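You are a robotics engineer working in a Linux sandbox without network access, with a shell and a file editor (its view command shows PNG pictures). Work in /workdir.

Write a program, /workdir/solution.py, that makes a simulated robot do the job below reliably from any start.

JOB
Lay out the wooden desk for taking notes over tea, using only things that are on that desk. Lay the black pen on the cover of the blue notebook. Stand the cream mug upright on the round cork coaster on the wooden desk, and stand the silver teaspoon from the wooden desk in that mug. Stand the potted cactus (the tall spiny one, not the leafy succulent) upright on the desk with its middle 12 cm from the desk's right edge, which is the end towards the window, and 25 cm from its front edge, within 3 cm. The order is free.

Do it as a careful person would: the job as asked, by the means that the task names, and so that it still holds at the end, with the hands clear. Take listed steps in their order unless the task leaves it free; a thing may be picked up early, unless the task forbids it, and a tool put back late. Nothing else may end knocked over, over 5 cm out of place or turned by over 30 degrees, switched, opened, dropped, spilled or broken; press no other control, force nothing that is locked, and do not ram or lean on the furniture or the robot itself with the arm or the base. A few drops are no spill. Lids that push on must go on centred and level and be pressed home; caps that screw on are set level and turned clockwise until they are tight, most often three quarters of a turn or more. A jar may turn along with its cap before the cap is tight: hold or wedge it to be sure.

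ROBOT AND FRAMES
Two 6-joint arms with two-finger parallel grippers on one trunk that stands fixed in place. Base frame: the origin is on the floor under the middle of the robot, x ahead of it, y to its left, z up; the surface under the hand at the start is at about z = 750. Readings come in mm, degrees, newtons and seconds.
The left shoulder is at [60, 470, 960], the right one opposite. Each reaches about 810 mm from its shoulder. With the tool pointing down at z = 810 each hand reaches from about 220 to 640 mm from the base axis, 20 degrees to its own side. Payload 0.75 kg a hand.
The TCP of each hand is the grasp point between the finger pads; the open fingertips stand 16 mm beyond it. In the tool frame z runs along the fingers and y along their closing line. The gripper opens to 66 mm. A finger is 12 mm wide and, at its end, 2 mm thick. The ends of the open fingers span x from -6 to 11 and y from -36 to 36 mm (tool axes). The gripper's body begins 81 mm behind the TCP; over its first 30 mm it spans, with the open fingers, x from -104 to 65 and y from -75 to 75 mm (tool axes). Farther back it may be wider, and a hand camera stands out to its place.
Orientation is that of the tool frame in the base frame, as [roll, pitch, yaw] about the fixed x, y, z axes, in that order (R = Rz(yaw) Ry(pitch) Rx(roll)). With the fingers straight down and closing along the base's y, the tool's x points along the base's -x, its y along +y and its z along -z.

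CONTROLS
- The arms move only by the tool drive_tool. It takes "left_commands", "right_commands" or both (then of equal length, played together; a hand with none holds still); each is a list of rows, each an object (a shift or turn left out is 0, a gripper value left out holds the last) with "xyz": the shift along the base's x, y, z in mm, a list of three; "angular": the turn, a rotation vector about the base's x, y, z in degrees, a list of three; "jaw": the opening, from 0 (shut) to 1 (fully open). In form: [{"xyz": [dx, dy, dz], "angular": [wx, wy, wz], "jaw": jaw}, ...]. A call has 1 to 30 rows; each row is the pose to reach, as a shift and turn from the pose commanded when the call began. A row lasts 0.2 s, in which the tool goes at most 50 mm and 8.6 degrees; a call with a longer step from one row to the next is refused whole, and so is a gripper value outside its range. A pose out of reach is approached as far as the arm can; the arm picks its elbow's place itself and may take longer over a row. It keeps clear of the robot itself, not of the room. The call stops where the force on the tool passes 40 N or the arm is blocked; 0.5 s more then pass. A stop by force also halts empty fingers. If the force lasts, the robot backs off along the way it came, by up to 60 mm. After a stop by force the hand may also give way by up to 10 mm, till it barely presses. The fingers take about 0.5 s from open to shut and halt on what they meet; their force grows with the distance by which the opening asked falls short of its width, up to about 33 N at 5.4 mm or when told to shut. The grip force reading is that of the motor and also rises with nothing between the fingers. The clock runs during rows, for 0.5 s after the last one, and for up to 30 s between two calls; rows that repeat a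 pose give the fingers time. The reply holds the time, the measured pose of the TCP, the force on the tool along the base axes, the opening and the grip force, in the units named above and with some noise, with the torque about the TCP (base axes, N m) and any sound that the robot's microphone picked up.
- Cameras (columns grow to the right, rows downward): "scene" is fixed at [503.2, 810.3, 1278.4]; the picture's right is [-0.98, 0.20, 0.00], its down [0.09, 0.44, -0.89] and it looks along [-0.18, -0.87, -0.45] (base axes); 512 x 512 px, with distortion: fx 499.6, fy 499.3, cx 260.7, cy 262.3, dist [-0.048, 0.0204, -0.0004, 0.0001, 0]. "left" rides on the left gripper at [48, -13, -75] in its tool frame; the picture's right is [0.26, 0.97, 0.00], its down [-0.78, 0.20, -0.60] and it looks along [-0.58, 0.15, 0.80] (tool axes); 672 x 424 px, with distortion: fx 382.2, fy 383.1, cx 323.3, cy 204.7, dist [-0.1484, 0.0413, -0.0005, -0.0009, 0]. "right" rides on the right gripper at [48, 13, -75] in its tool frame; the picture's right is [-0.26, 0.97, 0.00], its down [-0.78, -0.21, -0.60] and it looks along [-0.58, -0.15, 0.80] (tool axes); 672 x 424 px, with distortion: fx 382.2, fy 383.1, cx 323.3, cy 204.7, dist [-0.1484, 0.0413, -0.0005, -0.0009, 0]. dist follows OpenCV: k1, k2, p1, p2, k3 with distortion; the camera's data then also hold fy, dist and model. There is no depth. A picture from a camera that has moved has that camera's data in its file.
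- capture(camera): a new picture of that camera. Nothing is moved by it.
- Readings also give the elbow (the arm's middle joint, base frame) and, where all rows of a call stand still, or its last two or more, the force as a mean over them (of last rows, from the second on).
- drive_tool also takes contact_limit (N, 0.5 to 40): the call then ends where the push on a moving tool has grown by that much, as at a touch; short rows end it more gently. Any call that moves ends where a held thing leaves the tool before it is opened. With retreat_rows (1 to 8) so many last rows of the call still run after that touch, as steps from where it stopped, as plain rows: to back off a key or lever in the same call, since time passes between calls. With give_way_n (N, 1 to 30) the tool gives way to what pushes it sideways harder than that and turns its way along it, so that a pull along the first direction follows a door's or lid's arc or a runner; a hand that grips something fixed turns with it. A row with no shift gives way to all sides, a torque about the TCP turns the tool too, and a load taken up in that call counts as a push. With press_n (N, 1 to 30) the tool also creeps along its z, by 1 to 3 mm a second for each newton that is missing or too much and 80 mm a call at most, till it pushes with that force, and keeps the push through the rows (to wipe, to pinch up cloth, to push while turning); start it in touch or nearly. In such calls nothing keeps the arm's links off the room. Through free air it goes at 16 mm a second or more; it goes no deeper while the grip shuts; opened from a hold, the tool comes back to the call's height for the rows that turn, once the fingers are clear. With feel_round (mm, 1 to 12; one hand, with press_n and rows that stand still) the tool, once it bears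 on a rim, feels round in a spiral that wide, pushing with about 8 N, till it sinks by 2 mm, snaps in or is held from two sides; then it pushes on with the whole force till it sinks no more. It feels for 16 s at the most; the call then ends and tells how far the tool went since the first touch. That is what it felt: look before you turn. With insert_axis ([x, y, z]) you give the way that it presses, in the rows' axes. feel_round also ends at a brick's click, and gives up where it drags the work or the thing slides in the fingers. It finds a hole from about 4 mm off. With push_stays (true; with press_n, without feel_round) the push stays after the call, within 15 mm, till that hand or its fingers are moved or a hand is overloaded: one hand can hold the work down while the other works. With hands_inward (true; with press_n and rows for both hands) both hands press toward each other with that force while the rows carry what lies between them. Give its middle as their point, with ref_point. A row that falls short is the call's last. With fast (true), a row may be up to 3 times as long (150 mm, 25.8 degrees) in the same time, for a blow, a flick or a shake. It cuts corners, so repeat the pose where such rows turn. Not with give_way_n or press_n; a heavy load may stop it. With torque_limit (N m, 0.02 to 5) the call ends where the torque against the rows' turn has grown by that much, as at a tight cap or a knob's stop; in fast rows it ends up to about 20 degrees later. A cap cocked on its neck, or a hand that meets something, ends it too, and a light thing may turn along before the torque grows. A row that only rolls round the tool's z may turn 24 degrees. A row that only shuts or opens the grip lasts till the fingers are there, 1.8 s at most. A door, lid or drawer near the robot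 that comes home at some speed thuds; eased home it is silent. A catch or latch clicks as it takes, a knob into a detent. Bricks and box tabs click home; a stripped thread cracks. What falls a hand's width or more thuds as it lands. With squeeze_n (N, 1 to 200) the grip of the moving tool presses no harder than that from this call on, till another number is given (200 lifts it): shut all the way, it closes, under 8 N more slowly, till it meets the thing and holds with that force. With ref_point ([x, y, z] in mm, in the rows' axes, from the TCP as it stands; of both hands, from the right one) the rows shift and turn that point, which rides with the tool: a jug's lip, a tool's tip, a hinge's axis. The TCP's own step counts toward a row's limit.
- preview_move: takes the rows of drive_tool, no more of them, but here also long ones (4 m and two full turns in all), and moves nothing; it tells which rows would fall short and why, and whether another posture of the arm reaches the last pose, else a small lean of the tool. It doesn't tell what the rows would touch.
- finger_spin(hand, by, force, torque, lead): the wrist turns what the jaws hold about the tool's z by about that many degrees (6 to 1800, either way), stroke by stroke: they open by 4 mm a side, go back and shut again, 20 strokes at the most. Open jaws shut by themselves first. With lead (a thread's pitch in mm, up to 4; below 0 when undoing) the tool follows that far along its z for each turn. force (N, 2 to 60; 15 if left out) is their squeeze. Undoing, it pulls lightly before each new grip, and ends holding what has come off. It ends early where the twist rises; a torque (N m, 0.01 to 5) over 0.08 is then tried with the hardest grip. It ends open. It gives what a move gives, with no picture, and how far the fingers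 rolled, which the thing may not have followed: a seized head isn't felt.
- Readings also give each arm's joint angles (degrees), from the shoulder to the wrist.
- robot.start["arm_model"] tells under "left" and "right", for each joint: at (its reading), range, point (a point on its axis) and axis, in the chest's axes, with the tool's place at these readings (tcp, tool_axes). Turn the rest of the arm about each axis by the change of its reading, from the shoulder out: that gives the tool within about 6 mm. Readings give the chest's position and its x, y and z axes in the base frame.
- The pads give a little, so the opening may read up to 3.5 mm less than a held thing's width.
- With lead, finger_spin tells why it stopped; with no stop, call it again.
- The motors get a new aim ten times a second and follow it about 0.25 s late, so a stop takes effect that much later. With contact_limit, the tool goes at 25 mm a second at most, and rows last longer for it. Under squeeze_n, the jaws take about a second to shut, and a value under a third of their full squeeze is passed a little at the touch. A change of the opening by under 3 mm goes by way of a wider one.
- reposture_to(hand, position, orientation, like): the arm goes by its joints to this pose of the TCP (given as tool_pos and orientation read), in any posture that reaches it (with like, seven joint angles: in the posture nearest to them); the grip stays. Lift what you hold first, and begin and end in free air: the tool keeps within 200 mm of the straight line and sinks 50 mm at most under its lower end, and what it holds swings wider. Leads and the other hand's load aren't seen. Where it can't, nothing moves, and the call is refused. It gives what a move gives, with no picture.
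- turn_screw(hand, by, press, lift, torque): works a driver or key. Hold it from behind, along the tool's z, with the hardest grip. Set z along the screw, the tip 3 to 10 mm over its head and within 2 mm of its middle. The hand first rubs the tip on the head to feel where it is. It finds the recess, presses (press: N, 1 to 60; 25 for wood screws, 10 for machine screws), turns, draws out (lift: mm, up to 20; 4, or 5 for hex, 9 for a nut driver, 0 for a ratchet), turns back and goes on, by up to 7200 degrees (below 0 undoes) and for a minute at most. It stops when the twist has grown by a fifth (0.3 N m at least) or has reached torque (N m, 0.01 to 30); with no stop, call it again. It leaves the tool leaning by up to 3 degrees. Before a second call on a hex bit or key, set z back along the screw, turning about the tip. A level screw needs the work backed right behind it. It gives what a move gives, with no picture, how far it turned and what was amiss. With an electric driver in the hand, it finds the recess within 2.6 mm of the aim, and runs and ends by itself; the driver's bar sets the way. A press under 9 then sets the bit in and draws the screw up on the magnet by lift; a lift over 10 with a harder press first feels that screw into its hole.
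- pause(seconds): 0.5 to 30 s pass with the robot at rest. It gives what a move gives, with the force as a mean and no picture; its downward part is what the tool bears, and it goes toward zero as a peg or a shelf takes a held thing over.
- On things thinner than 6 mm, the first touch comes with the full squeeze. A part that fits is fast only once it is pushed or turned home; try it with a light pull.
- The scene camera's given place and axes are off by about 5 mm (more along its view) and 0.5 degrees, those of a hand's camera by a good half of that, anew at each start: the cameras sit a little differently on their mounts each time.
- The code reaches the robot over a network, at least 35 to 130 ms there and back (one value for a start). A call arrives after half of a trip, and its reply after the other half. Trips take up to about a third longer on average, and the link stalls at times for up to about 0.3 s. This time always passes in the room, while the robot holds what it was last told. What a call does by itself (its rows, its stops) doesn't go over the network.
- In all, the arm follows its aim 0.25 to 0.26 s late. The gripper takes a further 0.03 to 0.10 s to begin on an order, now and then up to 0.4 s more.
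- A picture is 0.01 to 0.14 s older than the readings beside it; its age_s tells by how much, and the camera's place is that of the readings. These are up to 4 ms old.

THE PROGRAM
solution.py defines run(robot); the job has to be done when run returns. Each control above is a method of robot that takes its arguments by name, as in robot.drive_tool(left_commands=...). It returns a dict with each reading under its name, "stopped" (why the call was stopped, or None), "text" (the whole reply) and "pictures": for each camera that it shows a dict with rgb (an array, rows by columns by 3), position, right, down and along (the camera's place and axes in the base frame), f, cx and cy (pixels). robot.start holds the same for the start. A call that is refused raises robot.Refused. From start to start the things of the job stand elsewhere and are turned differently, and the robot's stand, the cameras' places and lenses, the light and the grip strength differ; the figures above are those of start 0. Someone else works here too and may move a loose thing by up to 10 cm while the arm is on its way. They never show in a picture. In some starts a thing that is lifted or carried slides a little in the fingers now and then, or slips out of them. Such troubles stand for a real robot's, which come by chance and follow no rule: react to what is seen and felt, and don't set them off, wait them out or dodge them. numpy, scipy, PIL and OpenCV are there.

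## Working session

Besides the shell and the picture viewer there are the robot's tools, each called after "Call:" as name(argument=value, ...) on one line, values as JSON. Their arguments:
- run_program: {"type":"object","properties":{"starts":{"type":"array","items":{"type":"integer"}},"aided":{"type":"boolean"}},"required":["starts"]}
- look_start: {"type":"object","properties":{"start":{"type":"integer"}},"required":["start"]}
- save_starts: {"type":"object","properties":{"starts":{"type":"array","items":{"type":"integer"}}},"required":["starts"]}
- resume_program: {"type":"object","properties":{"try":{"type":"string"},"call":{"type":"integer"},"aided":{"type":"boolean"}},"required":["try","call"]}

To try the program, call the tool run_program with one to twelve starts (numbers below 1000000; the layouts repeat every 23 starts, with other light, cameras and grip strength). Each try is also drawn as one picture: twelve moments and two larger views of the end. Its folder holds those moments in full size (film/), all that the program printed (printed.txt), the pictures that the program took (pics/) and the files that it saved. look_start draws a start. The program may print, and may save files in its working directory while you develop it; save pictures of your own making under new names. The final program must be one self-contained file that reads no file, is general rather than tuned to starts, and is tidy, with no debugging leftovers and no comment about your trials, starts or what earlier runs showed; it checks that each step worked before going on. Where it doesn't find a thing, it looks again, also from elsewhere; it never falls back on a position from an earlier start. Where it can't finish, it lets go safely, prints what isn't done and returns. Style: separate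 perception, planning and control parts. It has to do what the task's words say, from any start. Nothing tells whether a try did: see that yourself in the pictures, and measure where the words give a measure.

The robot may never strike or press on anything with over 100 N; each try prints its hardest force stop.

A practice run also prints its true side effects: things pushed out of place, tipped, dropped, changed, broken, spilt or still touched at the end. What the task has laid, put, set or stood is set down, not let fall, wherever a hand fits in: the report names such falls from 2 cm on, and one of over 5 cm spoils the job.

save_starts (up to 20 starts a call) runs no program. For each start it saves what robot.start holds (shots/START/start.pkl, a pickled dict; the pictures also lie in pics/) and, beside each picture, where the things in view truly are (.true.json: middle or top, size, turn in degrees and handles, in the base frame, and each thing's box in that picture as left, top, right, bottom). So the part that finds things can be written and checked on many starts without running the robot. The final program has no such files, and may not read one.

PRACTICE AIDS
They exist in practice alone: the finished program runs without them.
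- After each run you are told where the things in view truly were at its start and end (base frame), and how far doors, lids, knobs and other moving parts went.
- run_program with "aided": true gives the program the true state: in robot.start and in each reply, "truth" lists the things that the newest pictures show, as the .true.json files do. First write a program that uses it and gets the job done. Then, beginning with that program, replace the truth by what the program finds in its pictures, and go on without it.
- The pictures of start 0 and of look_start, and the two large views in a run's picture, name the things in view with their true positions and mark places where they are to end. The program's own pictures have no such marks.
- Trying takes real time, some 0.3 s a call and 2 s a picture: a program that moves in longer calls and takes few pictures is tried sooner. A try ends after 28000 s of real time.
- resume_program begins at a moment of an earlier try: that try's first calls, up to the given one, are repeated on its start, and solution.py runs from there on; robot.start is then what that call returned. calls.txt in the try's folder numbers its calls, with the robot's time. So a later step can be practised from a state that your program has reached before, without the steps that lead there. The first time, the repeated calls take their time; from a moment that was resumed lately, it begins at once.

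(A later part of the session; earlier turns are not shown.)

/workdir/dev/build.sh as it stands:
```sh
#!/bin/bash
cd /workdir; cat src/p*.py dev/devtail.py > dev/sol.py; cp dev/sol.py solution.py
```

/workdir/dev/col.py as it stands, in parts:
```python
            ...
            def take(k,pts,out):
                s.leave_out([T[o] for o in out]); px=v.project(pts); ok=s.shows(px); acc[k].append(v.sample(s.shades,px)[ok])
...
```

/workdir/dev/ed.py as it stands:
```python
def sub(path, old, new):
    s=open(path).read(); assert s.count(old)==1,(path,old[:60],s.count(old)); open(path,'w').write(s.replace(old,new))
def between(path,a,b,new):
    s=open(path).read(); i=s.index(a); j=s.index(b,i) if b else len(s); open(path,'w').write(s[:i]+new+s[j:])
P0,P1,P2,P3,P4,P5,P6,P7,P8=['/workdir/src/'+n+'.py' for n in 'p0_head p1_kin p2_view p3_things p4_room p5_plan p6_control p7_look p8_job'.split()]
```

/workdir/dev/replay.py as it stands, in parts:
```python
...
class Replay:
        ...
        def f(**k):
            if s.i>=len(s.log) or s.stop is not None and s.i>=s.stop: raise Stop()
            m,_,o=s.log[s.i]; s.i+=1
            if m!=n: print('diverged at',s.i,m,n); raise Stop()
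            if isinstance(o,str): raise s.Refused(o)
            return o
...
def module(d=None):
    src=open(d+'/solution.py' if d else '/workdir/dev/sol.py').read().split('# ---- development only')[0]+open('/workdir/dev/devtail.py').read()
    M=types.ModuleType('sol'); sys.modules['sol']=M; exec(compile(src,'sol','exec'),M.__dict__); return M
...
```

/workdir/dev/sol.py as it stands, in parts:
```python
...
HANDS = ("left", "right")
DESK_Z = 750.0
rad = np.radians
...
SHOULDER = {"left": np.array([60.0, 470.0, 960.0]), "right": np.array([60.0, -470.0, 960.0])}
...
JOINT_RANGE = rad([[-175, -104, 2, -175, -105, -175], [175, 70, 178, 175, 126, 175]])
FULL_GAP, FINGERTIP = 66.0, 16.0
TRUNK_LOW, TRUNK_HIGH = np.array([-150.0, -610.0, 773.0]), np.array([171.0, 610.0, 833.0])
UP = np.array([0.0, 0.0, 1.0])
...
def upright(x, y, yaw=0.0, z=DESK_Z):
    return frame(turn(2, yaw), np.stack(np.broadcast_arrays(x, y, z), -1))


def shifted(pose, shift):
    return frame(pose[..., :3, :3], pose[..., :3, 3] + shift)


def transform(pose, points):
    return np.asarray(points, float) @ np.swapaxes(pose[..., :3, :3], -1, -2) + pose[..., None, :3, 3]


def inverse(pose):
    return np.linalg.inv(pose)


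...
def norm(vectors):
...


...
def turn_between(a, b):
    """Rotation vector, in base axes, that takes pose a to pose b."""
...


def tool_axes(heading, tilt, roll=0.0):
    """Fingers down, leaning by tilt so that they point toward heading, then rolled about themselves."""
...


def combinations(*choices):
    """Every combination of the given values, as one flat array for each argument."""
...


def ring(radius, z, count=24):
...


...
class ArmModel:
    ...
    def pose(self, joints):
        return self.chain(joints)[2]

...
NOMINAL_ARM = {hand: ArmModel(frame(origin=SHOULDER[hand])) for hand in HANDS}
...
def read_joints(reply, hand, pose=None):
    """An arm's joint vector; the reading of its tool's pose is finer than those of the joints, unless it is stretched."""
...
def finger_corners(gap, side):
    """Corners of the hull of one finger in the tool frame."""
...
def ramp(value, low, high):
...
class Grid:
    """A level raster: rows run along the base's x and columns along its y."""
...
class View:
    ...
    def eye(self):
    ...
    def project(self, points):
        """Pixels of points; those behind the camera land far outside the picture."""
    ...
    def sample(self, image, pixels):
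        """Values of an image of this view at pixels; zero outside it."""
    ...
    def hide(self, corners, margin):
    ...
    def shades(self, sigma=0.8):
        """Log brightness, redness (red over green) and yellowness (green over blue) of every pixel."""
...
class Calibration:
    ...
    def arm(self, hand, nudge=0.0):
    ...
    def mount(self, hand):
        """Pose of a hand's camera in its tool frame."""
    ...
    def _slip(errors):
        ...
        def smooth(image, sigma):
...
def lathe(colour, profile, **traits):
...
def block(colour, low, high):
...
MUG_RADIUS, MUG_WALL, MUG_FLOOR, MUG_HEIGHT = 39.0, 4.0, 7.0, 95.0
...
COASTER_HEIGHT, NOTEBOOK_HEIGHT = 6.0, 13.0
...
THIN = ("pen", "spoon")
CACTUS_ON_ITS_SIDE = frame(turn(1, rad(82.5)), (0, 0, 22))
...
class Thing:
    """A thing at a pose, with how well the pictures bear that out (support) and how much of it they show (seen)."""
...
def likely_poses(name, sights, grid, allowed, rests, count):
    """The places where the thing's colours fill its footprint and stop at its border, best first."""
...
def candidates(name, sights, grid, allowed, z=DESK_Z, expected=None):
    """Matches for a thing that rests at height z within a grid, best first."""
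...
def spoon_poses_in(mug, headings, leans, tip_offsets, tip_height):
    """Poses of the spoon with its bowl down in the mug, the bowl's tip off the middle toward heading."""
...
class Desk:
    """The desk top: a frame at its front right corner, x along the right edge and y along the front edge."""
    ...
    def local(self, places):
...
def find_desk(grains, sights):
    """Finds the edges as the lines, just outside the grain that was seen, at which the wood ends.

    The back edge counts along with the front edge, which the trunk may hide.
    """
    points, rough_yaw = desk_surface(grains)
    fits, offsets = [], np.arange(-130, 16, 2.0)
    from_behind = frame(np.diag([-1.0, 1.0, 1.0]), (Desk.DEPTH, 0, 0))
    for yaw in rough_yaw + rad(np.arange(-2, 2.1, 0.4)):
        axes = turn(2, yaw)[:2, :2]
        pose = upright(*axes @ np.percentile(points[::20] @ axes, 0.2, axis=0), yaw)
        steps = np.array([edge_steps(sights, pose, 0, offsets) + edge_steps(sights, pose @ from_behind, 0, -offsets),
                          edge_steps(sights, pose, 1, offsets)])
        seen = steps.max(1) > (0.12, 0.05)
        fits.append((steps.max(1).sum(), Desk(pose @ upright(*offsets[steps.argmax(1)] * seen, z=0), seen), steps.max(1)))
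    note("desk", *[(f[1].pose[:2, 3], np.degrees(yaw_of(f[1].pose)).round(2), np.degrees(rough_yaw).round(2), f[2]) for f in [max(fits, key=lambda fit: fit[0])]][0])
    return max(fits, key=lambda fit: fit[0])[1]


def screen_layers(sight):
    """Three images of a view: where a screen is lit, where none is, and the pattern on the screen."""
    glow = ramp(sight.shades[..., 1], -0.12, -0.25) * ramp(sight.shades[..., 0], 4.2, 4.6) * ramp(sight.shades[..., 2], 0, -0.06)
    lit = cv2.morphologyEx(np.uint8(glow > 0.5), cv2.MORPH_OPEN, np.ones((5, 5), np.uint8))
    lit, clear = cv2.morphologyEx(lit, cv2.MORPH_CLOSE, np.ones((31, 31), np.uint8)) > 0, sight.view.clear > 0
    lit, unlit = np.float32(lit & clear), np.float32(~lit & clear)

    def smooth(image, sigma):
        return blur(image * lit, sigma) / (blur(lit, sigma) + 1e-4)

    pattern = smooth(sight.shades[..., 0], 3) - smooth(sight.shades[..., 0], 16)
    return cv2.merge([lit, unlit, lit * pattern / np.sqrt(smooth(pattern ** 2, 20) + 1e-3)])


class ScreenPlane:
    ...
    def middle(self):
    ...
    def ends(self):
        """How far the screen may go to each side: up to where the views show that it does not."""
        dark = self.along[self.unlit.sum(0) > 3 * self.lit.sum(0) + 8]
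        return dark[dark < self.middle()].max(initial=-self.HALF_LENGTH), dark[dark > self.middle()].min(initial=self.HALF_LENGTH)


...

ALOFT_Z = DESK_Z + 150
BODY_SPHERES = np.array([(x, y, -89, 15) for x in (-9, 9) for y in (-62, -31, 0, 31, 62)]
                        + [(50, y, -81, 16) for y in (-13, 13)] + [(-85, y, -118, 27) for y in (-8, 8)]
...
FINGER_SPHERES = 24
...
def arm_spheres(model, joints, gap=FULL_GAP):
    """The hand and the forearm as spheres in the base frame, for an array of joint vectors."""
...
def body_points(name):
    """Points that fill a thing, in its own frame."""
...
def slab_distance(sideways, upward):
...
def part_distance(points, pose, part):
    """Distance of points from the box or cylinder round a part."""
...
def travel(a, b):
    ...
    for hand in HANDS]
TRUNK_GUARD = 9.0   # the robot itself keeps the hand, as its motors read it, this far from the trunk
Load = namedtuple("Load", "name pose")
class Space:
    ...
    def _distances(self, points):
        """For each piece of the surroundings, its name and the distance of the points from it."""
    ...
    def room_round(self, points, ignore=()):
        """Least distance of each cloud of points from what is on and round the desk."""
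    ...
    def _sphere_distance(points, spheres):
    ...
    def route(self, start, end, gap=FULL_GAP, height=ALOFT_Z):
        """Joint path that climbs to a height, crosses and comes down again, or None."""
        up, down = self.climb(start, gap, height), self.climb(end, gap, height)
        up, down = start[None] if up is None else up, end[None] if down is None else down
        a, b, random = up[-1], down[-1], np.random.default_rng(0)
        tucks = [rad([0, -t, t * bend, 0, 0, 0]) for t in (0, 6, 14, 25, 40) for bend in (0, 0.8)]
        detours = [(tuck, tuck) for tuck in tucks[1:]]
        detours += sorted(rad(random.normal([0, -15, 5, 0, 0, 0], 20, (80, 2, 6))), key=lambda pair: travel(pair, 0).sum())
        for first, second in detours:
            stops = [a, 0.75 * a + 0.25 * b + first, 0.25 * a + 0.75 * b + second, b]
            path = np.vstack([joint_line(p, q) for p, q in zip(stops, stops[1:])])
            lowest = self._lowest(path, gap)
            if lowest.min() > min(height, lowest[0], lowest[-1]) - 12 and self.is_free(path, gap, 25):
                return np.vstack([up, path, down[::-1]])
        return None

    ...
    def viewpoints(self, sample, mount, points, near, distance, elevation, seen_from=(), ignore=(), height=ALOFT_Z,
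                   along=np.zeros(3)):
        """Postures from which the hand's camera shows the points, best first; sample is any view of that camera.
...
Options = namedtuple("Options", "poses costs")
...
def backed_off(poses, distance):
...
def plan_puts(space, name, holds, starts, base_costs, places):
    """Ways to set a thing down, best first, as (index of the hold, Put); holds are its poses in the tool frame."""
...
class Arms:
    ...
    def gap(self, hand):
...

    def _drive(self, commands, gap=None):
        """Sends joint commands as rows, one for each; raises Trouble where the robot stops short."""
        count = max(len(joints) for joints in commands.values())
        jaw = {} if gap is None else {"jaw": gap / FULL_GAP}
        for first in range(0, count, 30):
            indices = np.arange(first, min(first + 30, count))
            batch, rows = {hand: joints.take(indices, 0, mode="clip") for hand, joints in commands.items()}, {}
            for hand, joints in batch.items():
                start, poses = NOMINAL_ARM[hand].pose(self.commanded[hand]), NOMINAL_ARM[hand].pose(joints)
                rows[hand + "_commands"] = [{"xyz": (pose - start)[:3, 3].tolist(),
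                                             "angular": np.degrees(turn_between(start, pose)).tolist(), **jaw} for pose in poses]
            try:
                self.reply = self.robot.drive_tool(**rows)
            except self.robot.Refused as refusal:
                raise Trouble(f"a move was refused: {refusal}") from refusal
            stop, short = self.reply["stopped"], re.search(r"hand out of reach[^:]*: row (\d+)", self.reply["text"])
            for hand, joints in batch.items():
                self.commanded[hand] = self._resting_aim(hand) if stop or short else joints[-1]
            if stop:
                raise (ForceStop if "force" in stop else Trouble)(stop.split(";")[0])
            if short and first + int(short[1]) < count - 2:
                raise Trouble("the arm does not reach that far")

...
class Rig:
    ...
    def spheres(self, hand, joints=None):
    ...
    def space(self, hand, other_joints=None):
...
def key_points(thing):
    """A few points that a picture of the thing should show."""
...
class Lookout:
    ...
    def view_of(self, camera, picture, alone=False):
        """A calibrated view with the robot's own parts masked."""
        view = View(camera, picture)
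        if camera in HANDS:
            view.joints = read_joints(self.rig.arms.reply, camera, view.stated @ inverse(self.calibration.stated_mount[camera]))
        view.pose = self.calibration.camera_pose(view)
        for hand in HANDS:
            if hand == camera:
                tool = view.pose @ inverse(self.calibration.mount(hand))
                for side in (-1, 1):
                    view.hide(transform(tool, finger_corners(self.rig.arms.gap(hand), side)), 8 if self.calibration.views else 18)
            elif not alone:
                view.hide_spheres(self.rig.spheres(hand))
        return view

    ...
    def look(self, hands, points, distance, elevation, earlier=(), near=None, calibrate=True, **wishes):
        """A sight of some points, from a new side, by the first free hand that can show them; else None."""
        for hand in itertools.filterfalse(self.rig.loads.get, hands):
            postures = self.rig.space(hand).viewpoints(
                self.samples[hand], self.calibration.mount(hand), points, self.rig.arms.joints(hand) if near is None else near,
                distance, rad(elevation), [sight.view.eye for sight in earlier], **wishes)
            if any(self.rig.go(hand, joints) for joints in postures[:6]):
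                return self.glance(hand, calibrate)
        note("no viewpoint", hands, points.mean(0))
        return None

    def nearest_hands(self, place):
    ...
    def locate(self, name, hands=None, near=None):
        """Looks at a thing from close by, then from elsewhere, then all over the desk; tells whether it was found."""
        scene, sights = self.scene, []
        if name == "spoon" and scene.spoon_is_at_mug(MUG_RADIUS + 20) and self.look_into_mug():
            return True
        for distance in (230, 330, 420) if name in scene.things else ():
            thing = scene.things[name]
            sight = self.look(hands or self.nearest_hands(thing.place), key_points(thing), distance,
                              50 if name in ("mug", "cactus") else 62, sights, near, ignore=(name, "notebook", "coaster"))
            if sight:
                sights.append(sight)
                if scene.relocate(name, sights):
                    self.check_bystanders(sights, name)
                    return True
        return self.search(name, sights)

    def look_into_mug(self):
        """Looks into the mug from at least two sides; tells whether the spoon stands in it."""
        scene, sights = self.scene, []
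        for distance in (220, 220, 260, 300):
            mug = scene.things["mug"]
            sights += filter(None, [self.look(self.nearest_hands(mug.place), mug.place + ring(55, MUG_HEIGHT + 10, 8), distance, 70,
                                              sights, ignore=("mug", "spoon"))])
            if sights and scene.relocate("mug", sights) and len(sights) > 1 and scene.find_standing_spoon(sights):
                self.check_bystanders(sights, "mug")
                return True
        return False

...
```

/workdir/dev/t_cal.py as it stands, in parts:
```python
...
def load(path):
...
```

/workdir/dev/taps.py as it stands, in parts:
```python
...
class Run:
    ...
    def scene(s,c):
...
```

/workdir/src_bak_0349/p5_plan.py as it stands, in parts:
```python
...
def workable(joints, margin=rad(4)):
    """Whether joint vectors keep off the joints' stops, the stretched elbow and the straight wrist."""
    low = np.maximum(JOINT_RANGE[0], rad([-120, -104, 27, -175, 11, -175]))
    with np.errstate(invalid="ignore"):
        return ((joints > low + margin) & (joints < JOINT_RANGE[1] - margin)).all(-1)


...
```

```bash
cd /workdir && cat src/p8_job.py
```

```text
# ======================================================================================================
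# The job: moving the things
# ======================================================================================================

ORDER = ("pen", "mug", "spoon", "cactus")
SETBACKS = (Trouble, ValueError, LookupError, ArithmeticError, cv2.error)
NOT_DONE = {"pen": "the pen does not lie on the notebook", "mug": "the mug does not stand on the coaster",
            "spoon": "the teaspoon does not stand in the mug", "cactus": "the cactus does not stand in its place"}


class Job:
    """Moves the things one by one, and checks each step."""

    TRIES = 7

    def __init__(self, robot):
        self.scene = Scene()
        self.rig = Rig(robot, Calibration(robot.start), self.scene)
        self.arms, self.lookout = self.rig.arms, Lookout(robot, self.rig)

    def spaces(self, hands=HANDS):
        """The room that each of these arms has while the other one rests."""
        return [self.rig.space(hand, posture(other_hand(hand), REST)) for hand in hands]

    def postures(self):
        return {hand: self.arms.joints(hand) for hand in HANDS}

    def plan(self, name):
        """A pick for a thing, and the places halfway to which it is to go first where it lies awkwardly."""
        places = final_places(name, self.scene)
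        pick = best_pick(self.spaces(), name, places, self.postures())
        note("plan", name, pick and (pick.hand, round(pick.cost, 2)))
        if pick is None or pick.cost > AWKWARD + 1:
            halfway = halfway_places(self.spaces(), name, places, self.postures())
            first = halfway and best_pick(self.spaces(), name, halfway, self.postures())
            note("halfway", first and (first.hand, round(first.cost, 2), first.put.goal[:2, 3]))
            if first and (pick is None or first.cost < pick.cost - 1):
                return first, halfway
        if pick is None:
            raise Trouble("there is no way to take it")
        return pick, None

    def approach(self, name, places, pick):
        """Brings the open hand over the thing; gives the pick as a picture from there corrects it."""
        hand = pick.hand
        self.rig.rest(other_hand(hand))
        if not self.lookout.locate(name, [hand], pick.hover):
            raise Trouble("it was not found")
        pick = best_pick(self.spaces([hand]), name, places, self.postures())
        if pick is None or not self.rig.go(hand, pick.hover):
            raise Trouble("there is no way to it")
        note("pick", hand, "tilt", np.degrees(np.arccos(-pick.grasp[2, 2] * .99999)).round(), (inverse(self.scene.things[name].pose) @ pick.grasp)[:3, 3], round(pick.cost, 1), "skew", np.degrees(skew_of(self.scene.things[name], pick.grasp)).round(), "lean", np.degrees(np.arcsin(pick.grasp[2, 1])).round())
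        expected, sights = self.scene.things[name], [self.lookout.glance(hand)]
        if not self.scene.confirm(name, sights) or self.lookout.check_bystanders(sights, name):
            raise Trouble("things have been moved")
        return pick._replace(grasp=self.scene.things[name].pose @ inverse(expected.pose) @ pick.grasp)

    def grasp(self, name, pick):
        """Closes in on the thing, grips it and lifts it."""
        rig, hand, handling, thing = self.rig, pick.hand, HANDLING[name], self.scene.things[name]
        ready = backed_off(pick.grasp, 14 if handling.press else 45)
        self.arms.set_gap(hand, handling.open_gap + 16 * abs(skew_of(thing, pick.grasp)), 1)
        rig.slide(hand, ready)
        rig.settle(hand, ready)
        if self.scene.gone_from_place([name], [self.lookout.glance(hand, calibrate=False)], 0.12):
            raise Trouble("it has been moved")
        self.scene.tried_grasps.append(pick.grasp)
        rig.slide(hand, shifted(pick.grasp, -handling.press * UP), 35, may_touch=True)
        miss = (rig.tool(hand) - pick.grasp)[:3, 3]
        note("grasp miss", miss, miss @ pick.grasp[:3, :3])
        if miss @ pick.grasp[:3, 2] < -8 or norm(miss) > 11:
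            raise Trouble("the fingers met something on their way")
        self.arms.relax(hand, 0.35 if handling.press else 1.0)
        self.arms.set_gap(hand, 0, 5)
        tool, gap = rig.tool(hand), self.arms.gap(hand)
        off_centre = transform(inverse(tool), [pick.grasp[:3, 3]])[0, 1]
        rig.loads[hand] = Load(name, frame(origin=(0, -off_centre, 0)) @ inverse(tool) @ pinched(thing, pick.grasp))
        note("gripped", name, self.arms.gap(hand), (tool - pick.grasp)[:3, 3])
        for shift in pick.lifts:
            self.check_grip(hand)
            rig.slide(hand, shifted(tool, shift), 50)
        self.check_grip(hand)
        if name == "mug" and self.arms.gap(hand) < 0.68 * gap:
            self.stand_down(hand)

    def check_grip(self, hand):
        if not self.rig.grips(hand):
            raise Trouble("the fingers do not hold it")

    def stand_down(self, hand):
        """Stands the mug where it is; once it has slid down to the fingertips, it would drag and tip if carried on."""
        self.rig.slide(hand, shifted(self.rig.tool(hand), -12 * UP), 25, may_touch=True)
        self.open_on(hand)
        raise Trouble("it has slid in the fingers")

    def plan_carry(self, hand, places):
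        """The best way to set the load down at one of the places, and the joint path to just above it."""
        for options in (places, leaning_too(places)):
            space, load, joints = self.rig.space(hand), self.rig.loads[hand], self.arms.joints(hand)
            for _, put in itertools.islice(plan_puts(space, load.name, load.pose[None], joints[None], np.zeros(1), options), 30):
                path = carry_path(space, joints, put)
                if path is not None:
                    return put, path
            self.rig.rest(other_hand(hand))
        raise Trouble("there is no way to carry it")

    def carry(self, hand, path):
        self.arms.follow({hand: path}, 130)
        self.check_grip(hand)

    def dip(self, hand, put):
        """Lowers the spoon's bowl past the mug's rim; tells whether the spoon stayed as it was in the fingers."""
        self.rig.settle(hand, put.above, 4)
        gap = self.arms.gap(hand)
        self.rig.slide(hand, shifted(put.above, -35 * UP), 40)
        self.check_grip(hand)
        note("dip", gap, self.arms.gap(hand))
        return abs(self.arms.gap(hand) - gap) < 1.5

    def lower(self, hand, put):
        """Lowers the load till it is borne; tells whether it came all the way down."""
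        if points_down(put.goal) and not self.dip(hand, put):
            return False
        for height, speed in ((9, 50), (-2, 25)):
            miss = self.rig.slide(hand, shifted(put.release, height * UP), speed, may_touch=height < 0)
            note("put miss", height, miss)
            self.check_grip(hand)
            if miss[2] > 10:
                return False
        self.arms.relax(hand)
        return True

    def stands_well(self, hand, put):
        """Whether a tall load is seen to stand upright at its place, before it is let go."""
        if self.rig.loads[hand].name in THIN:
            return True
        self.lookout.check_hold(hand, [self.lookout.glance(camera, calibrate=False) for camera in HANDS])
        thing = self.rig.held(hand)
        miss = thing.place - put.goal[:3, 3]
        note("stands", miss, np.degrees(np.arccos(thing.pose[2, 2] * .99999)))
        return thing.pose[2, 2] > np.cos(rad(10)) and norm(miss[:2]) < 7 and miss[2] < 10

    def let_go(self, hand, put):
        name = self.rig.loads[hand].name
        self.arms.set_gap(hand, HANDLING[name].release_gap)
        self.rig.loads[hand] = None
        self.scene.put(Thing(name, put.goal))
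        self.rig.slide(hand, put.away, 50)
        self.arms.set_gap(hand, FULL_GAP, 1)

    def deliver(self, hand, halfway=None):
        """Sets the load down at its final place, or at one of the places halfway, going by pictures of both."""
        name = self.rig.loads[hand].name
        put, path = self.plan_carry(hand, halfway or final_places(name, self.scene))
        self.carry(hand, path)
        for _ in range(5):
            load_found, target_found = self.lookout.watch(hand, None if halfway else TARGET[name])
            if name == "mug" and not load_found:
                self.stand_down(hand)
            if not target_found:
                raise Trouble(f"the {TARGET[name]} was not found")
            watched, (put, path) = put, self.plan_carry(hand, halfway or final_places(name, self.scene))
            elsewhere = norm((put.above - watched.above)[:2, 3]) > 35 or norm(turn_between(put.above, watched.above)) > rad(25)
            if elsewhere or name in THIN:
                self.carry(hand, path)
            if elsewhere:
                continue
            if self.lower(hand, put) and self.stands_well(hand, put):
                return self.let_go(hand, put)
            self.rig.slide(hand, put.above if name in THIN else shifted(put.release, 14 * UP))
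        raise Trouble("it does not come to rest in its place")

    def move(self, name):
        """One go at taking a thing to its place, or halfway."""
        for needed in filter(None, (name, TARGET[name])):
            if needed not in self.scene.things and not self.lookout.search(needed, []):
                raise Trouble(f"the {needed} was not found")
        pick, halfway = self.plan(name)
        pick = self.approach(name, halfway or final_places(name, self.scene), pick)
        self.grasp(name, pick)
        self.deliver(pick.hand, halfway)

    def put_aside(self, hand):
        """Sets a load down on bare desk, or failing that on whatever is under it."""
        thing = self.rig.held(hand)
        with contextlib.suppress(Trouble):
            self.deliver(hand, free_places(self.rig.space(hand), thing.name, thing.place))
        for _ in range(2):
            if self.rig.loads[hand] and self.rig.grips(hand):
                height = min(hull[:, 2].min() for hull in self.rig.held(hand).hulls()) - DESK_Z
                with contextlib.suppress(Trouble):
                    self.rig.slide(hand, shifted(self.rig.tool(hand), -height * UP), 25, may_touch=True)

    def open_on(self, hand):
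        """Opens the fingers on what they held, which is then taken to rest about where it was."""
        thing, self.rig.loads[hand] = self.rig.held(hand), None
        self.scene.put(Thing(thing.name, upright(*thing.place[:2], yaw_of(thing.pose))))
        self.arms.set_gap(hand, HANDLING[thing.name].release_gap)

    def recover(self, hand):
        """Empties a hand, opens it and draws it clear."""
        rig = self.rig
        if rig.loads[hand] and rig.grips(hand):
            self.put_aside(hand)
        if rig.loads[hand]:
            self.open_on(hand)
        if rig.space(hand).clearance(self.arms.joints(hand)) < 15:
            rig.slide(hand, backed_off(rig.tool(hand), 55))
        self.arms.set_gap(hand, FULL_GAP, 1)

    def attempt(self, name, step, *arguments):
        """Runs a step; where it goes wrong, says so and frees the hands."""
        try:
            step(*arguments)
        except SETBACKS as trouble:
            note("TRACE", "" if isinstance(trouble, Trouble) else _tb.format_exc())
            print(f"{name}: {trouble}")
            for hand in HANDS:
                with contextlib.suppress(*SETBACKS):
                    self.recover(hand)

    def open_steps(self):
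        return [name for name in ORDER if not is_done(name, self.scene)]

    def work(self):
        """Works till a last look at every thing shows the job done, or the tries are used up."""
        self.lookout.survey()
        tries, checked = dict.fromkeys(ORDER, 0), set()
        while True:
            to_do = [name for name in self.open_steps() if tries[name] < self.TRIES]
            if "mug" in to_do and "spoon" in to_do:
                to_do.remove("spoon")
            if to_do:
                name = min(to_do, key=lambda name: tries[name] // 3)
                tries[name], checked = tries[name] + 1, set()
                self.attempt(name, self.move, name)
            elif len(checked) < len(ORDER):
                name = next(name for name in ORDER if name not in checked)
            else:
                return
            if name in self.scene.things:
                self.attempt(name, self.lookout.locate, name)
            checked.add(name)


def run(robot):
    job = Job(robot)
    job.attempt("the job", job.work)
    for hand in HANDS * 2:
        job.attempt("clearing the hands", job.rig.rest, hand)
    for name in job.open_steps():
        print("Not done:", NOT_DONE[name])
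```

```bash
cd /workdir && cp -r src src_bak_0610 && cat dev/ed.py && for f in src/p*.py; do awk -v f=$f 'length($0)>120 && $0 !~ /^ *note\(/ {print f":"NR":"$0}' $f; done
```

```text
def sub(path, old, new):
    s=open(path).read(); assert s.count(old)==1,(path,old[:60],s.count(old)); open(path,'w').write(s.replace(old,new))
def between(path,a,b,new):
    s=open(path).read(); i=s.index(a); j=s.index(b,i) if b else len(s); open(path,'w').write(s[:i]+new+s[j:])
P0,P1,P2,P3,P4,P5,P6,P7,P8=['/workdir/src/'+n+'.py' for n in 'p0_head p1_kin p2_view p3_things p4_room p5_plan p6_control p7_look p8_job'.split()]
src/p1_kin.py:131:    """An arm's joint vector; the reading of its tool's pose is finer than those of the joints, unless it is stretched."""
src/p2_view.py:42:        lens = np.array([[picture["f"], 0, picture["cx"]], [0, picture.get("fy", picture["f"]), picture["cy"]], [0, 0, 1]])
src/p2_view.py:151:        return self.arm(view.camera, nudge).pose(view.joints) @ self.stated_mount[view.camera] @ self._slip(errors[6:12])
src/p3_things.py:298:        poses += likely_poses(name, sights, grid, allowed, upright(0, 0, rad(np.arange(0, 360, 10)), z) @ CACTUS_ON_ITS_SIDE, 2)
src/p3_things.py:342:        at_rim = (points + (view.eye - points) * (rim[2] - points[..., 2:]) / (view.eye[2] - points[..., 2:]) - rim)[..., :2]
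src/p3_things.py:354:    heading, swerve, lean = combinations(rad(np.arange(0, 360, 2)), rad(np.arange(-36, 37, 6)), rad(np.arange(18, 43, 3)))
src/p4_room.py:79:        fits.append((steps.max(1).sum(), Desk(pose @ upright(*offsets[steps.argmax(1)] * seen, z=0), seen), steps.max(1)))
src/p4_room.py:86:    glow = ramp(sight.shades[..., 1], -0.12, -0.25) * ramp(sight.shades[..., 0], 4.2, 4.6) * ramp(sight.shades[..., 2], 0, -0.06)
src/p4_room.py:105:        origin, shape = transform(pose, [(0, -self.HALF_LENGTH, self.LOW)])[0], (int((self.HIGH - self.LOW) / self.STEP), len(self.along))
src/p4_room.py:120:        return dark[dark < self.middle()].max(initial=-self.HALF_LENGTH), dark[dark > self.middle()].min(initial=self.HALF_LENGTH)
src/p4_room.py:125:    layers = [(sight.view, image) for sight, image in zip(sights, map(screen_layers, sights)) if image[..., 0].sum() > 1500]
src/p4_room.py:180:            self.things["spoon"] = Thing("spoon", thing.pose @ inverse(self.things["mug"].pose) @ self.things["spoon"].pose)
src/p4_room.py:195:            found += candidates(name, sights, Grid(middle - 220, middle + 220, 2.0), self.on_notebook, DESK_Z + NOTEBOOK_HEIGHT)
src/p5_plan.py:8:                        + [(-52, 0, -120, 20), (-16, 0, -118, 28), (0, 0, -145, 34), (0, 0, -175, 34), (0, 0, -200, 38)], float)
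src/p5_plan.py:29:    centres = np.concatenate([transform(tool, hand[:, :3]), wrist[..., None, :] + shares * (elbow - wrist)[..., None, :]], -2)
src/p5_plan.py:42:            clouds.append(np.stack(combinations(*[np.linspace(a, b, int((b - a) / 25) + 2) for a, b in zip(low, high)]), -1))
src/p5_plan.py:60:    low, margin = np.maximum(JOINT_RANGE[0], rad([-120, -104, 27, -175, 11, -175])), margin * np.array([1, 0.35, 1, 1, 1, 1])
src/p5_plan.py:80:TRUNK = [Thing("trunk", np.eye(4), [block("grey", TRUNK_LOW, TRUNK_HIGH), block("grey", (-900, -380, 0), (0, 380, 2000))])] + [
src/p5_plan.py:81:    Thing("trunk", upright(*SHOULDER[hand][:2]), [lathe("grey", [(100, 83), (100, 105)]), lathe("grey", [(75, 83), (75, 290)])])
src/p5_plan.py:116:            yield "clutter", slab_distance(self.scene.clutter[cells[..., 0], cells[..., 1]], points[..., 2] - DESK_Z - 48)
src/p5_plan.py:123:        return np.min([free.min(-1) for name, free in self._distances(points) if name != "desk" and name[0] not in ignore], 0)
src/p5_plan.py:134:        spheres, as_read = arm_spheres(self.model, joints, gap), arm_spheres(NOMINAL_ARM[self.hand], joints, gap)[..., :3]
src/p5_plan.py:193:        detours += sorted(rad(random.normal([0, -15, 5, 0, 0, 0], 20, (80, 2, 6))), key=lambda pair: travel(pair, 0).sum())
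src/p5_plan.py:209:        for rise, aside, spin in itertools.product((0, 40, 85, 125), (0, 60, -60, 130, -130), (yaw, yaw - 2 * np.pi * np.sign(yaw))):
src/p5_plan.py:225:        axes = tool_axes(random.uniform(-np.pi, np.pi, count), rad(55) * random.random(count), random.uniform(-np.pi, np.pi, count))
src/p5_plan.py:241:        shown = sample.sample(sample.clear, sample.project(transform(sample.pose @ inverse(cameras[pick]), points))) > 250
src/p5_plan.py:242:        lines = points[:, None] + (cameras[pick, None, None, :3, 3] - points[:, None]) * np.linspace(0.04, 0.9, 20)[:, None]
src/p5_plan.py:275:    choices = np.array(combinations((-52, -44, -36, -28, -14, 0, 14) if is_spoon else (-30, -15, 0, 15, 30), rad(np.arange(-50, 51, 10)),
src/p5_plan.py:284:        costs = np.abs(along + 40) / 30 + np.abs(tilt - rad(25)) * 1.5 + np.abs(lean) * (10 + 25 * ramp(along, -14, -36))
src/p5_plan.py:314:    heading, tilt, roll, z = combinations(rad(np.arange(0, 360, 10)), rad(np.arange(20, 66, 7.5)), (0, np.pi), (33, 40, 47))
src/p5_plan.py:337:        return Options(spoon_poses_in(target, heading, lean, 42 * np.tan(lean), MUG_FLOOR + 2), np.abs(lean - rad(18)) * 3)
src/p5_plan.py:371:    cost = 1.5 * ramp(joints[..., 2], rad(65), rad(30)) + ramp(joints[..., 4], rad(35), rad(14)) + ramp(joints[..., 1], rad(65), rad(69))
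src/p5_plan.py:421:    """The shifts by which a thing is raised, and drawn out from under what overhangs it or in from the end of the reach."""
src/p5_plan.py:424:    room = space.room_round(transform(thing.pose, body_points(name)) + (asides + lift)[:, None], (name, "notebook", "coaster", *THIN))
src/p5_plan.py:428:    return [10 * UP, aside + 8 * UP, aside + lift] if room[0] < 14 and aside.any() else [0.25 * aside + 14 * UP, aside + lift]
src/p5_plan.py:435:    stages = [grasps, backed_off(grasps, handling.back_off / 2), backed_off(grasps, handling.back_off), shifted(grasps, lifts[-1])]
src/p5_plan.py:440:    grasps, (at, halfway, hover, lifted), costs = grasps[costs < np.inf], stages[:, costs < np.inf], costs[costs < np.inf]
src/p6_control.py:51:                                             "angular": np.degrees(turn_between(start, pose)).tolist(), **jaw} for pose in poses]
src/p6_control.py:69:        steps = np.max([norm(np.diff(poses[:, :3, 3], axis=0)) / (0.2 * speed), norm(turn_between(poses[:-1], poses[1:])) / rad(7),
src/p7_look.py:31:            view.joints = read_joints(self.rig.arms.reply, camera, view.stated @ inverse(self.calibration.stated_mount[camera]))
src/p7_look.py:37:                    view.hide(transform(tool, finger_corners(self.rig.arms.gap(hand), side)), 8 if self.calibration.views else 18)
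src/p7_look.py:58:                self.samples[hand], self.calibration.mount(hand), points, self.rig.arms.joints(hand) if near is None else near,
src/p7_look.py:112:            sight = self.look(("right", "left"), transform(scene.desk.pose, np.c_[local[0], local[1], 0 * along]), 330, 35, extra)
src/p7_look.py:126:                              50 if name in ("mug", "cactus") else 62, sights, near, ignore=(name, "notebook", "coaster"))
src/p7_look.py:139:            sights += filter(None, [self.look(self.nearest_hands(mug.place), mug.place + ring(55, MUG_HEIGHT + 10, 8), distance, 70,
src/p8_job.py:100:            for _, put in itertools.islice(plan_puts(space, load.name, load.pose[None], joints[None], np.zeros(1), options), 30):
src/p8_job.py:163:            elsewhere = norm((put.above - watched.above)[:2, 3]) > 35 or norm(turn_between(put.above, watched.above)) > rad(25)
```

```bash
cd /workdir && cat dev/replay.py && cat > dev/e_wrap.py <<'EOF'
import sys; sys.path.insert(0,'/workdir/dev')
from ed import *
sub(P1,'''"""An arm's joint vector; the reading of its tool's pose is finer than those of the joints, unless it is stretched."""''',
       '''"""An arm's joint vector; unless it is stretched, its tool's pose tells that finer than its joints' readings."""''')
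sub(P2,'''        lens = np.array([[picture["f"], 0, picture["cx"]], [0, picture.get("fy", picture["f"]), picture["cy"]], [0, 0, 1]])
''','''        fx, fy = picture["f"], picture.get("fy", picture["f"])
        lens = np.array([[fx, 0, picture["cx"]], [0, fy, picture["cy"]], [0, 0, 1]])
''')
sub(P2,'''        return self.arm(view.camera, nudge).pose(view.joints) @ self.stated_mount[view.camera] @ self._slip(errors[6:12])
''','''        tool = self.arm(view.camera, nudge).pose(view.joints)
        return tool @ self.stated_mount[view.camera] @ self._slip(errors[6:12])
''')
sub(P3,'''        poses += likely_poses(name, sights, grid, allowed, upright(0, 0, rad(np.arange(0, 360, 10)), z) @ CACTUS_ON_ITS_SIDE, 2)
''','''        lying = upright(0, 0, rad(np.arange(0, 360, 10)), z) @ CACTUS_ON_ITS_SIDE
        poses += likely_poses(name, sights, grid, allowed, lying, 2)
''')
sub(P3,'''        at_rim = (points + (view.eye - points) * (rim[2] - points[..., 2:]) / (view.eye[2] - points[..., 2:]) - rim)[..., :2]
''','''        share = (rim[2] - points[..., 2:]) / (view.eye[2] - points[..., 2:])
        at_rim = (points + share * (view.eye - points) - rim)[..., :2]
''')
sub(P3,'''    heading, swerve, lean = combinations(rad(np.arange(0, 360, 2)), rad(np.arange(-36, 37, 6)), rad(np.arange(18, 43, 3)))
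''','''    heading, swerve, lean = rad(combinations(range(0, 360, 2), range(-36, 37, 6), range(18, 43, 3)))
''')
sub(P4,'''        fits.append((steps.max(1).sum(), Desk(pose @ upright(*offsets[steps.argmax(1)] * seen, z=0), seen), steps.max(1)))
''','''        fits.append((steps.max(1).sum(), Desk(pose @ upright(*offsets[steps.argmax(1)] * seen, z=0), seen)))
''')
sub(P4,''', np.degrees(rough_yaw).round(2), f[2]) for''',''', np.degrees(rough_yaw).round(2), f[1].edges_seen, f[0]) for''')
sub(P4,'''    glow = ramp(sight.shades[..., 1], -0.12, -0.25) * ramp(sight.shades[..., 0], 4.2, 4.6) * ramp(sight.shades[..., 2], 0, -0.06)
''','''    bright, red, yellow = cv2.split(sight.shades)
    glow = ramp(red, -0.12, -0.25) * ramp(bright, 4.2, 4.6) * ramp(yellow, 0, -0.06)
''')
sub(P4,'''    pattern = smooth(sight.shades[..., 0], 3) - smooth(sight.shades[..., 0], 16)
''','''    pattern = smooth(bright, 3) - smooth(bright, 16)
''')
sub(P4,'''        origin, shape = transform(pose, [(0, -self.HALF_LENGTH, self.LOW)])[0], (int((self.HIGH - self.LOW) / self.STEP), len(self.along))
''','''        origin = transform(pose, [(0, -self.HALF_LENGTH, self.LOW)])[0]
        shape = int((self.HIGH - self.LOW) / self.STEP), len(self.along)
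''')
sub(P4,'''        dark = self.along[self.unlit.sum(0) > 3 * self.lit.sum(0) + 8]
        return dark[dark < self.middle()].max(initial=-self.HALF_LENGTH), dark[dark > self.middle()].min(initial=self.HALF_LENGTH)
''','''        dark, middle = self.along[self.unlit.sum(0) > 3 * self.lit.sum(0) + 8], self.middle()
        return dark[dark < middle].max(initial=-self.HALF_LENGTH), dark[dark > middle].min(initial=self.HALF_LENGTH)
''')
sub(P4,'''    layers = [(sight.view, image) for sight, image in zip(sights, map(screen_layers, sights)) if image[..., 0].sum() > 1500]
''','''    layers = ((sight.view, screen_layers(sight)) for sight in sights)
    layers = [(view, image) for view, image in layers if image[..., 0].sum() > 1500]
''')
sub(P4,'''            self.things["spoon"] = Thing("spoon", thing.pose @ inverse(self.things["mug"].pose) @ self.things["spoon"].pose)
''','''            move = thing.pose @ inverse(self.things["mug"].pose)
            self.things["spoon"] = Thing("spoon", move @ self.things["spoon"].pose)
''')
sub(P4,'''            found += candidates(name, sights, Grid(middle - 220, middle + 220, 2.0), self.on_notebook, DESK_Z + NOTEBOOK_HEIGHT)
''','''            grid = Grid(middle - 220, middle + 220, 2.0)
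            found += candidates(name, sights, grid, self.on_notebook, DESK_Z + NOTEBOOK_HEIGHT)
''')
sub(P5,'''                        + [(-52, 0, -120, 20), (-16, 0, -118, 28), (0, 0, -145, 34), (0, 0, -175, 34), (0, 0, -200, 38)], float)
''','''                        + [(-52, 0, -120, 20), (-16, 0, -118, 28)]
                        + [(0, 0, -145, 34), (0, 0, -175, 34), (0, 0, -200, 38)], float)
''')
sub(P5,'''    centres = np.concatenate([transform(tool, hand[:, :3]), wrist[..., None, :] + shares * (elbow - wrist)[..., None, :]], -2)
''','''    forearm = wrist[..., None, :] + shares * (elbow - wrist)[..., None, :]
    centres = np.concatenate([transform(tool, hand[:, :3]), forearm], -2)
''')
sub(P5,'''            clouds.append(np.stack(combinations(*[np.linspace(a, b, int((b - a) / 25) + 2) for a, b in zip(low, high)]), -1))
''','''            steps = [np.linspace(a, b, int((b - a) / 25) + 2) for a, b in zip(low, high)]
            clouds.append(np.stack(combinations(*steps), -1))
''')
sub(P5,'''    low, margin = np.maximum(JOINT_RANGE[0], rad([-120, -104, 27, -175, 11, -175])), margin * np.array([1, 0.35, 1, 1, 1, 1])
''','''    low = np.maximum(JOINT_RANGE[0], rad([-120, -104, 27, -175, 11, -175]))
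    margin = margin * np.array([1, 0.35, 1, 1, 1, 1])
''')
between(P5,'TRUNK = [Thing(','TRUNK_GUARD','''TRUNK_PARTS = [block("grey", TRUNK_LOW, TRUNK_HIGH), block("grey", (-900, -380, 0), (0, 380, 2000))]
SHOULDER_PARTS = [lathe("grey", [(100, 83), (100, 105)]), lathe("grey", [(75, 83), (75, 290)])]
TRUNK = [Thing("trunk", np.eye(4), TRUNK_PARTS),
         *(Thing("trunk", upright(*SHOULDER[hand][:2]), SHOULDER_PARTS) for hand in HANDS)]
''')
sub(P5,'''            yield "clutter", slab_distance(self.scene.clutter[cells[..., 0], cells[..., 1]], points[..., 2] - DESK_Z - 48)
''','''            sideways = self.scene.clutter[cells[..., 0], cells[..., 1]]
            yield "clutter", slab_distance(sideways, points[..., 2] - DESK_Z - CLUTTER_HEIGHT)
''')
sub(P5,'ALOFT_Z = DESK_Z + 150\n','ALOFT_Z, CLUTTER_HEIGHT = DESK_Z + 150, 48\n')
sub(P5,'''        return np.min([free.min(-1) for name, free in self._distances(points) if name != "desk" and name[0] not in ignore], 0)
''','''        return np.min([free.min(-1) for name, free in self._distances(points)
                       if name != "desk" and name[0] not in ignore], 0)
''')
sub(P5,'''        spheres, as_read = arm_spheres(self.model, joints, gap), arm_spheres(NOMINAL_ARM[self.hand], joints, gap)[..., :3]
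        points, radii = spheres[..., :3], spheres[..., 3]
        body = slice(FINGER_SPHERES, radii.shape[-1])
        least = np.minimum(np.min(self._sphere_distance(points[..., ::2, :], self.others) - radii[..., ::2], -1) - 35,
                           np.min(part_distance(as_read, TRUNK[0].pose, TRUNK[0].parts[0]) - radii - TRUNK_GUARD, -1))
''','''        spheres, as_read = arm_spheres(self.model, joints, gap), arm_spheres(NOMINAL_ARM[self.hand], joints, gap)
        points, radii = spheres[..., :3], spheres[..., 3]
        body = slice(FINGER_SPHERES, radii.shape[-1])
        least = np.minimum(np.min(self._sphere_distance(points[..., ::2, :], self.others) - radii[..., ::2], -1) - 35,
                           np.min(part_distance(as_read[..., :3], np.eye(4), TRUNK_PARTS[0]) - radii - TRUNK_GUARD, -1))
''')
sub(P5,'''        detours = [(tuck, tuck) for tuck in tucks[1:]]
        detours += sorted(rad(random.normal([0, -15, 5, 0, 0, 0], 20, (80, 2, 6))), key=lambda pair: travel(pair, 0).sum())
''','''        swerves = rad(random.normal([0, -15, 5, 0, 0, 0], 20, (80, 2, 6)))
        detours = [(tuck, tuck) for tuck in tucks[1:]] + sorted(swerves, key=lambda pair: travel(pair, 0).sum())
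''')
sub(P5,'''        for rise, aside, spin in itertools.product((0, 40, 85, 125), (0, 60, -60, 130, -130), (yaw, yaw - 2 * np.pi * np.sign(yaw))):
''','''        spins = yaw, yaw - 2 * np.pi * np.sign(yaw)
        for rise, aside, spin in itertools.product((0, 40, 85, 125), (0, 60, -60, 130, -130), spins):
''')
sub(P5,'''        axes = tool_axes(random.uniform(-np.pi, np.pi, count), rad(55) * random.random(count), random.uniform(-np.pi, np.pi, count))
''','''        axes = tool_axes(random.uniform(-np.pi, np.pi, count), rad(55) * random.random(count),
                         random.uniform(-np.pi, np.pi, count))
''')
sub(P5,'''        shown = sample.sample(sample.clear, sample.project(transform(sample.pose @ inverse(cameras[pick]), points))) > 250
        lines = points[:, None] + (cameras[pick, None, None, :3, 3] - points[:, None]) * np.linspace(0.04, 0.9, 20)[:, None]
''','''        pixels = sample.project(transform(sample.pose @ inverse(cameras[pick]), points))
        shown, shares = sample.sample(sample.clear, pixels) > 250, np.linspace(0.04, 0.9, 20)[:, None]
        lines = points[:, None] + shares * (cameras[pick, None, None, :3, 3] - points[:, None])
''')
sub(P5,'''    choices = np.array(combinations((-52, -44, -36, -28, -14, 0, 14) if is_spoon else (-30, -15, 0, 15, 30), rad(np.arange(-50, 51, 10)),
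                                    rad([-24, -12, 0, 12, 24]), rad([-40, -20, 0, 20, 40]), (0, np.pi)))
''','''    spots = (-52, -44, -36, -28, -14, 0, 14) if is_spoon else (-30, -15, 0, 15, 30)
    choices = np.array(combinations(spots, rad(np.arange(-50, 51, 10)), rad([-24, -12, 0, 12, 24]),
                                    rad([-40, -20, 0, 20, 40]), (0, np.pi)))
''')
sub(P5,'''        costs = np.abs(along + 40) / 30 + np.abs(tilt - rad(25)) * 1.5 + np.abs(lean) * (10 + 25 * ramp(along, -14, -36))
''','''        flatness = ramp(along, -14, -36)
        costs = np.abs(along + 40) / 30 + np.abs(tilt - rad(25)) * 1.5 + np.abs(lean) * (10 + 25 * flatness)
''')
sub(P5,'''    heading, tilt, roll, z = combinations(rad(np.arange(0, 360, 10)), rad(np.arange(20, 66, 7.5)), (0, np.pi), (33, 40, 47))
''','''    heading, tilt, roll, z = combinations(rad(np.arange(0, 360, 10)), rad(np.arange(20, 66, 7.5)), (0, np.pi),
                                          (33, 40, 47))
''')
sub(P5,'''        return Options(spoon_poses_in(target, heading, lean, 42 * np.tan(lean), MUG_FLOOR + 2), np.abs(lean - rad(18)) * 3)
''','''        poses = spoon_poses_in(target, heading, lean, 42 * np.tan(lean), MUG_FLOOR + 2)
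        return Options(poses, np.abs(lean - rad(18)) * 3)
''')
sub(P5,'''    cost = 1.5 * ramp(joints[..., 2], rad(65), rad(30)) + ramp(joints[..., 4], rad(35), rad(14)) + ramp(joints[..., 1], rad(65), rad(69))
''','''    shoulder, elbow, wrist = joints[..., 1], joints[..., 2], joints[..., 4]
    cost = 1.5 * ramp(elbow, rad(65), rad(30)) + ramp(wrist, rad(35), rad(14)) + ramp(shoulder, rad(65), rad(69))
''')
sub(P5,'''"""The shifts by which a thing is raised, and drawn out from under what overhangs it or in from the end of the reach."""''',
       '''"""The shifts that raise a thing, and draw it out from under an overhang or in from the end of the reach."""''')
sub(P5,'''    room = space.room_round(transform(thing.pose, body_points(name)) + (asides + lift)[:, None], (name, "notebook", "coaster", *THIN))
''','''    lifted = transform(thing.pose, body_points(name)) + (asides + lift)[:, None]
    room = space.room_round(lifted, (name, "notebook", "coaster", *THIN))
''')
sub(P5,'''    return [10 * UP, aside + 8 * UP, aside + lift] if room[0] < 14 and aside.any() else [0.25 * aside + 14 * UP, aside + lift]
''','''    if room[0] < 14 and aside.any():
        return [10 * UP, aside + 8 * UP, aside + lift]
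    return [0.25 * aside + 14 * UP, aside + lift]
''')
sub(P5,'''    stages = [grasps, backed_off(grasps, handling.back_off / 2), backed_off(grasps, handling.back_off), shifted(grasps, lifts[-1])]
''','''    stages = [backed_off(grasps, share * handling.back_off) for share in (0, 0.5, 1)] + [shifted(grasps, lifts[-1])]
''')
sub(P5,'''    grasps, (at, halfway, hover, lifted), costs = grasps[costs < np.inf], stages[:, costs < np.inf], costs[costs < np.inf]
    if not len(costs):
        return None
''','''    reached = costs < np.inf
    if not reached.any():
        return None
    grasps, (at, halfway, hover, lifted), costs = grasps[reached], stages[:, reached], costs[reached]
''')
sub(P6,'''            batch, rows = {hand: joints.take(indices, 0, mode="clip") for hand, joints in commands.items()}, {}
            for hand, joints in batch.items():
                start, poses = NOMINAL_ARM[hand].pose(self.commanded[hand]), NOMINAL_ARM[hand].pose(joints)
                rows[hand + "_commands"] = [{"xyz": (pose - start)[:3, 3].tolist(),
                                             "angular": np.degrees(turn_between(start, pose)).tolist(), **jaw} for pose in poses]
''','''            batch = {hand: joints.take(indices, 0, mode="clip") for hand, joints in commands.items()}
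            rows = {hand + "_commands": self._rows(hand, joints, gap) for hand, joints in batch.items()}
''')
sub(P6,'''        jaw = {} if gap is None else {"jaw": gap / FULL_GAP}
''','')
sub(P6,'''    def _drive(self, commands, gap=None):
''','''    def _rows(self, hand, joints, gap):
        start, jaw = NOMINAL_ARM[hand].pose(self.commanded[hand]), {} if gap is None else {"jaw": gap / FULL_GAP}
        return [{"xyz": (pose - start)[:3, 3].tolist(), "angular": np.degrees(turn_between(start, pose)).tolist(),
                 **jaw} for pose in NOMINAL_ARM[hand].pose(joints)]

    def _drive(self, commands, gap=None):
''')
sub(P6,'''        steps = np.max([norm(np.diff(poses[:, :3, 3], axis=0)) / (0.2 * speed), norm(turn_between(poses[:-1], poses[1:])) / rad(7),
''','''        steps = np.max([norm(np.diff(poses[:, :3, 3], axis=0)) / (0.2 * speed),
                        norm(turn_between(poses[:-1], poses[1:])) / rad(7),
''')
sub(P7,'''            view.joints = read_joints(self.rig.arms.reply, camera, view.stated @ inverse(self.calibration.stated_mount[camera]))
''','''            stated_tool = view.stated @ inverse(self.calibration.stated_mount[camera])
            view.joints = read_joints(self.rig.arms.reply, camera, stated_tool)
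''')
sub(P7,'''                tool = view.pose @ inverse(self.calibration.mount(hand))
                for side in (-1, 1):
                    view.hide(transform(tool, finger_corners(self.rig.arms.gap(hand), side)), 8 if self.calibration.views else 18)
''','''                tool, margin = view.pose @ inverse(self.calibration.mount(hand)), 8 if self.calibration.views else 18
                for side in (-1, 1):
                    view.hide(transform(tool, finger_corners(self.rig.arms.gap(hand), side)), margin)
''')
sub(P7,'''            postures = self.rig.space(hand).viewpoints(
                self.samples[hand], self.calibration.mount(hand), points, self.rig.arms.joints(hand) if near is None else near,
                distance, rad(elevation), [sight.view.eye for sight in earlier], **wishes)
''','''            start, eyes = self.rig.arms.joints(hand) if near is None else near, [sight.view.eye for sight in earlier]
            postures = self.rig.space(hand).viewpoints(self.samples[hand], self.calibration.mount(hand), points, start,
                                                       distance, rad(elevation), eyes, **wishes)
''')
sub(P7,'''            sight = self.look(("right", "left"), transform(scene.desk.pose, np.c_[local[0], local[1], 0 * along]), 330, 35, extra)
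''','''            points = transform(scene.desk.pose, np.c_[local[0], local[1], 0 * along])
            sight = self.look(("right", "left"), points, 330, 35, extra)
''')
sub(P7,'''            thing = scene.things[name]
            sight = self.look(hands or self.nearest_hands(thing.place), key_points(thing), distance,
                              50 if name in ("mug", "cactus") else 62, sights, near, ignore=(name, "notebook", "coaster"))
''','''            thing, elevation = scene.things[name], 50 if name in ("mug", "cactus") else 62
            sight = self.look(hands or self.nearest_hands(thing.place), key_points(thing), distance, elevation,
                              sights, near, ignore=(name, "notebook", "coaster"))
''')
sub(P7,'''            mug = scene.things["mug"]
            sights += filter(None, [self.look(self.nearest_hands(mug.place), mug.place + ring(55, MUG_HEIGHT + 10, 8), distance, 70,
                                              sights, ignore=("mug", "spoon"))])
''','''            place = scene.things["mug"].place
            sights += filter(None, [self.look(self.nearest_hands(place), place + ring(55, MUG_HEIGHT + 10, 8),
                                              distance, 70, sights, ignore=("mug", "spoon"))])
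''')
sub(P8,'''            for _, put in itertools.islice(plan_puts(space, load.name, load.pose[None], joints[None], np.zeros(1), options), 30):
''','''            puts = plan_puts(space, load.name, load.pose[None], joints[None], np.zeros(1), options)
            for _, put in itertools.islice(puts, 30):
''')
sub(P8,'''            elsewhere = norm((put.above - watched.above)[:2, 3]) > 35 or norm(turn_between(put.above, watched.above)) > rad(25)
''','''            elsewhere = (norm((put.above - watched.above)[:2, 3]) > 35
                         or norm(turn_between(put.above, watched.above)) > rad(25))
''')
EOF
python3 dev/e_wrap.py && dev/build.sh && for f in src/p*.py; do awk -v f=$f 'length($0)>120 && $0 !~ /^ *note\(/ {print f":"NR":"$0}' $f; done; ls runs | tail -20
```

```text
# replays a recorded run through its own solution.py (or the current build): replay(dir, stop_at=None, current=False)
import sys,pickle,types
class Stop(BaseException): pass
class Replay:
    is_replay=True
    class Refused(Exception): pass
    def __init__(s,d,stop=None): s.start,s.log=pickle.load(open(d+'/rec.pkl','rb')); s.i=0; s.stop=stop
    def __getattr__(s,n):
        def f(**k):
            if s.i>=len(s.log) or s.stop is not None and s.i>=s.stop: raise Stop()
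            m,_,o=s.log[s.i]; s.i+=1
            if m!=n: print('diverged at',s.i,m,n); raise Stop()
            if isinstance(o,str): raise s.Refused(o)
            return o
        return f
def module(d=None):
    src=open(d+'/solution.py' if d else '/workdir/dev/sol.py').read().split('# ---- development only')[0]+open('/workdir/dev/devtail.py').read()
    M=types.ModuleType('sol'); sys.modules['sol']=M; exec(compile(src,'sol','exec'),M.__dict__); return M
def replay(d,stop=None,current=False,M=None):
    M=M or module(None if current else d); r=Replay(d,stop)
    try: M.run(r)
    except Stop: pass
    return M,M._JOB[0],r
if __name__=='__main__':
    M,j,r=replay(sys.argv[1]); pickle.dump((M._CALLS,M._SIGHTS),open(sys.argv[1]+'/taps.pkl','wb'))
017_start111
017_start112
017_start93
017_start95
017_start98
017_start99
018_start107
018_start116
018_start121
018_start122
018_start124
018_start135
018_start137
019_start141
019_start143
019_start146
019_start149
019_start153
019_start156
019_start157
```

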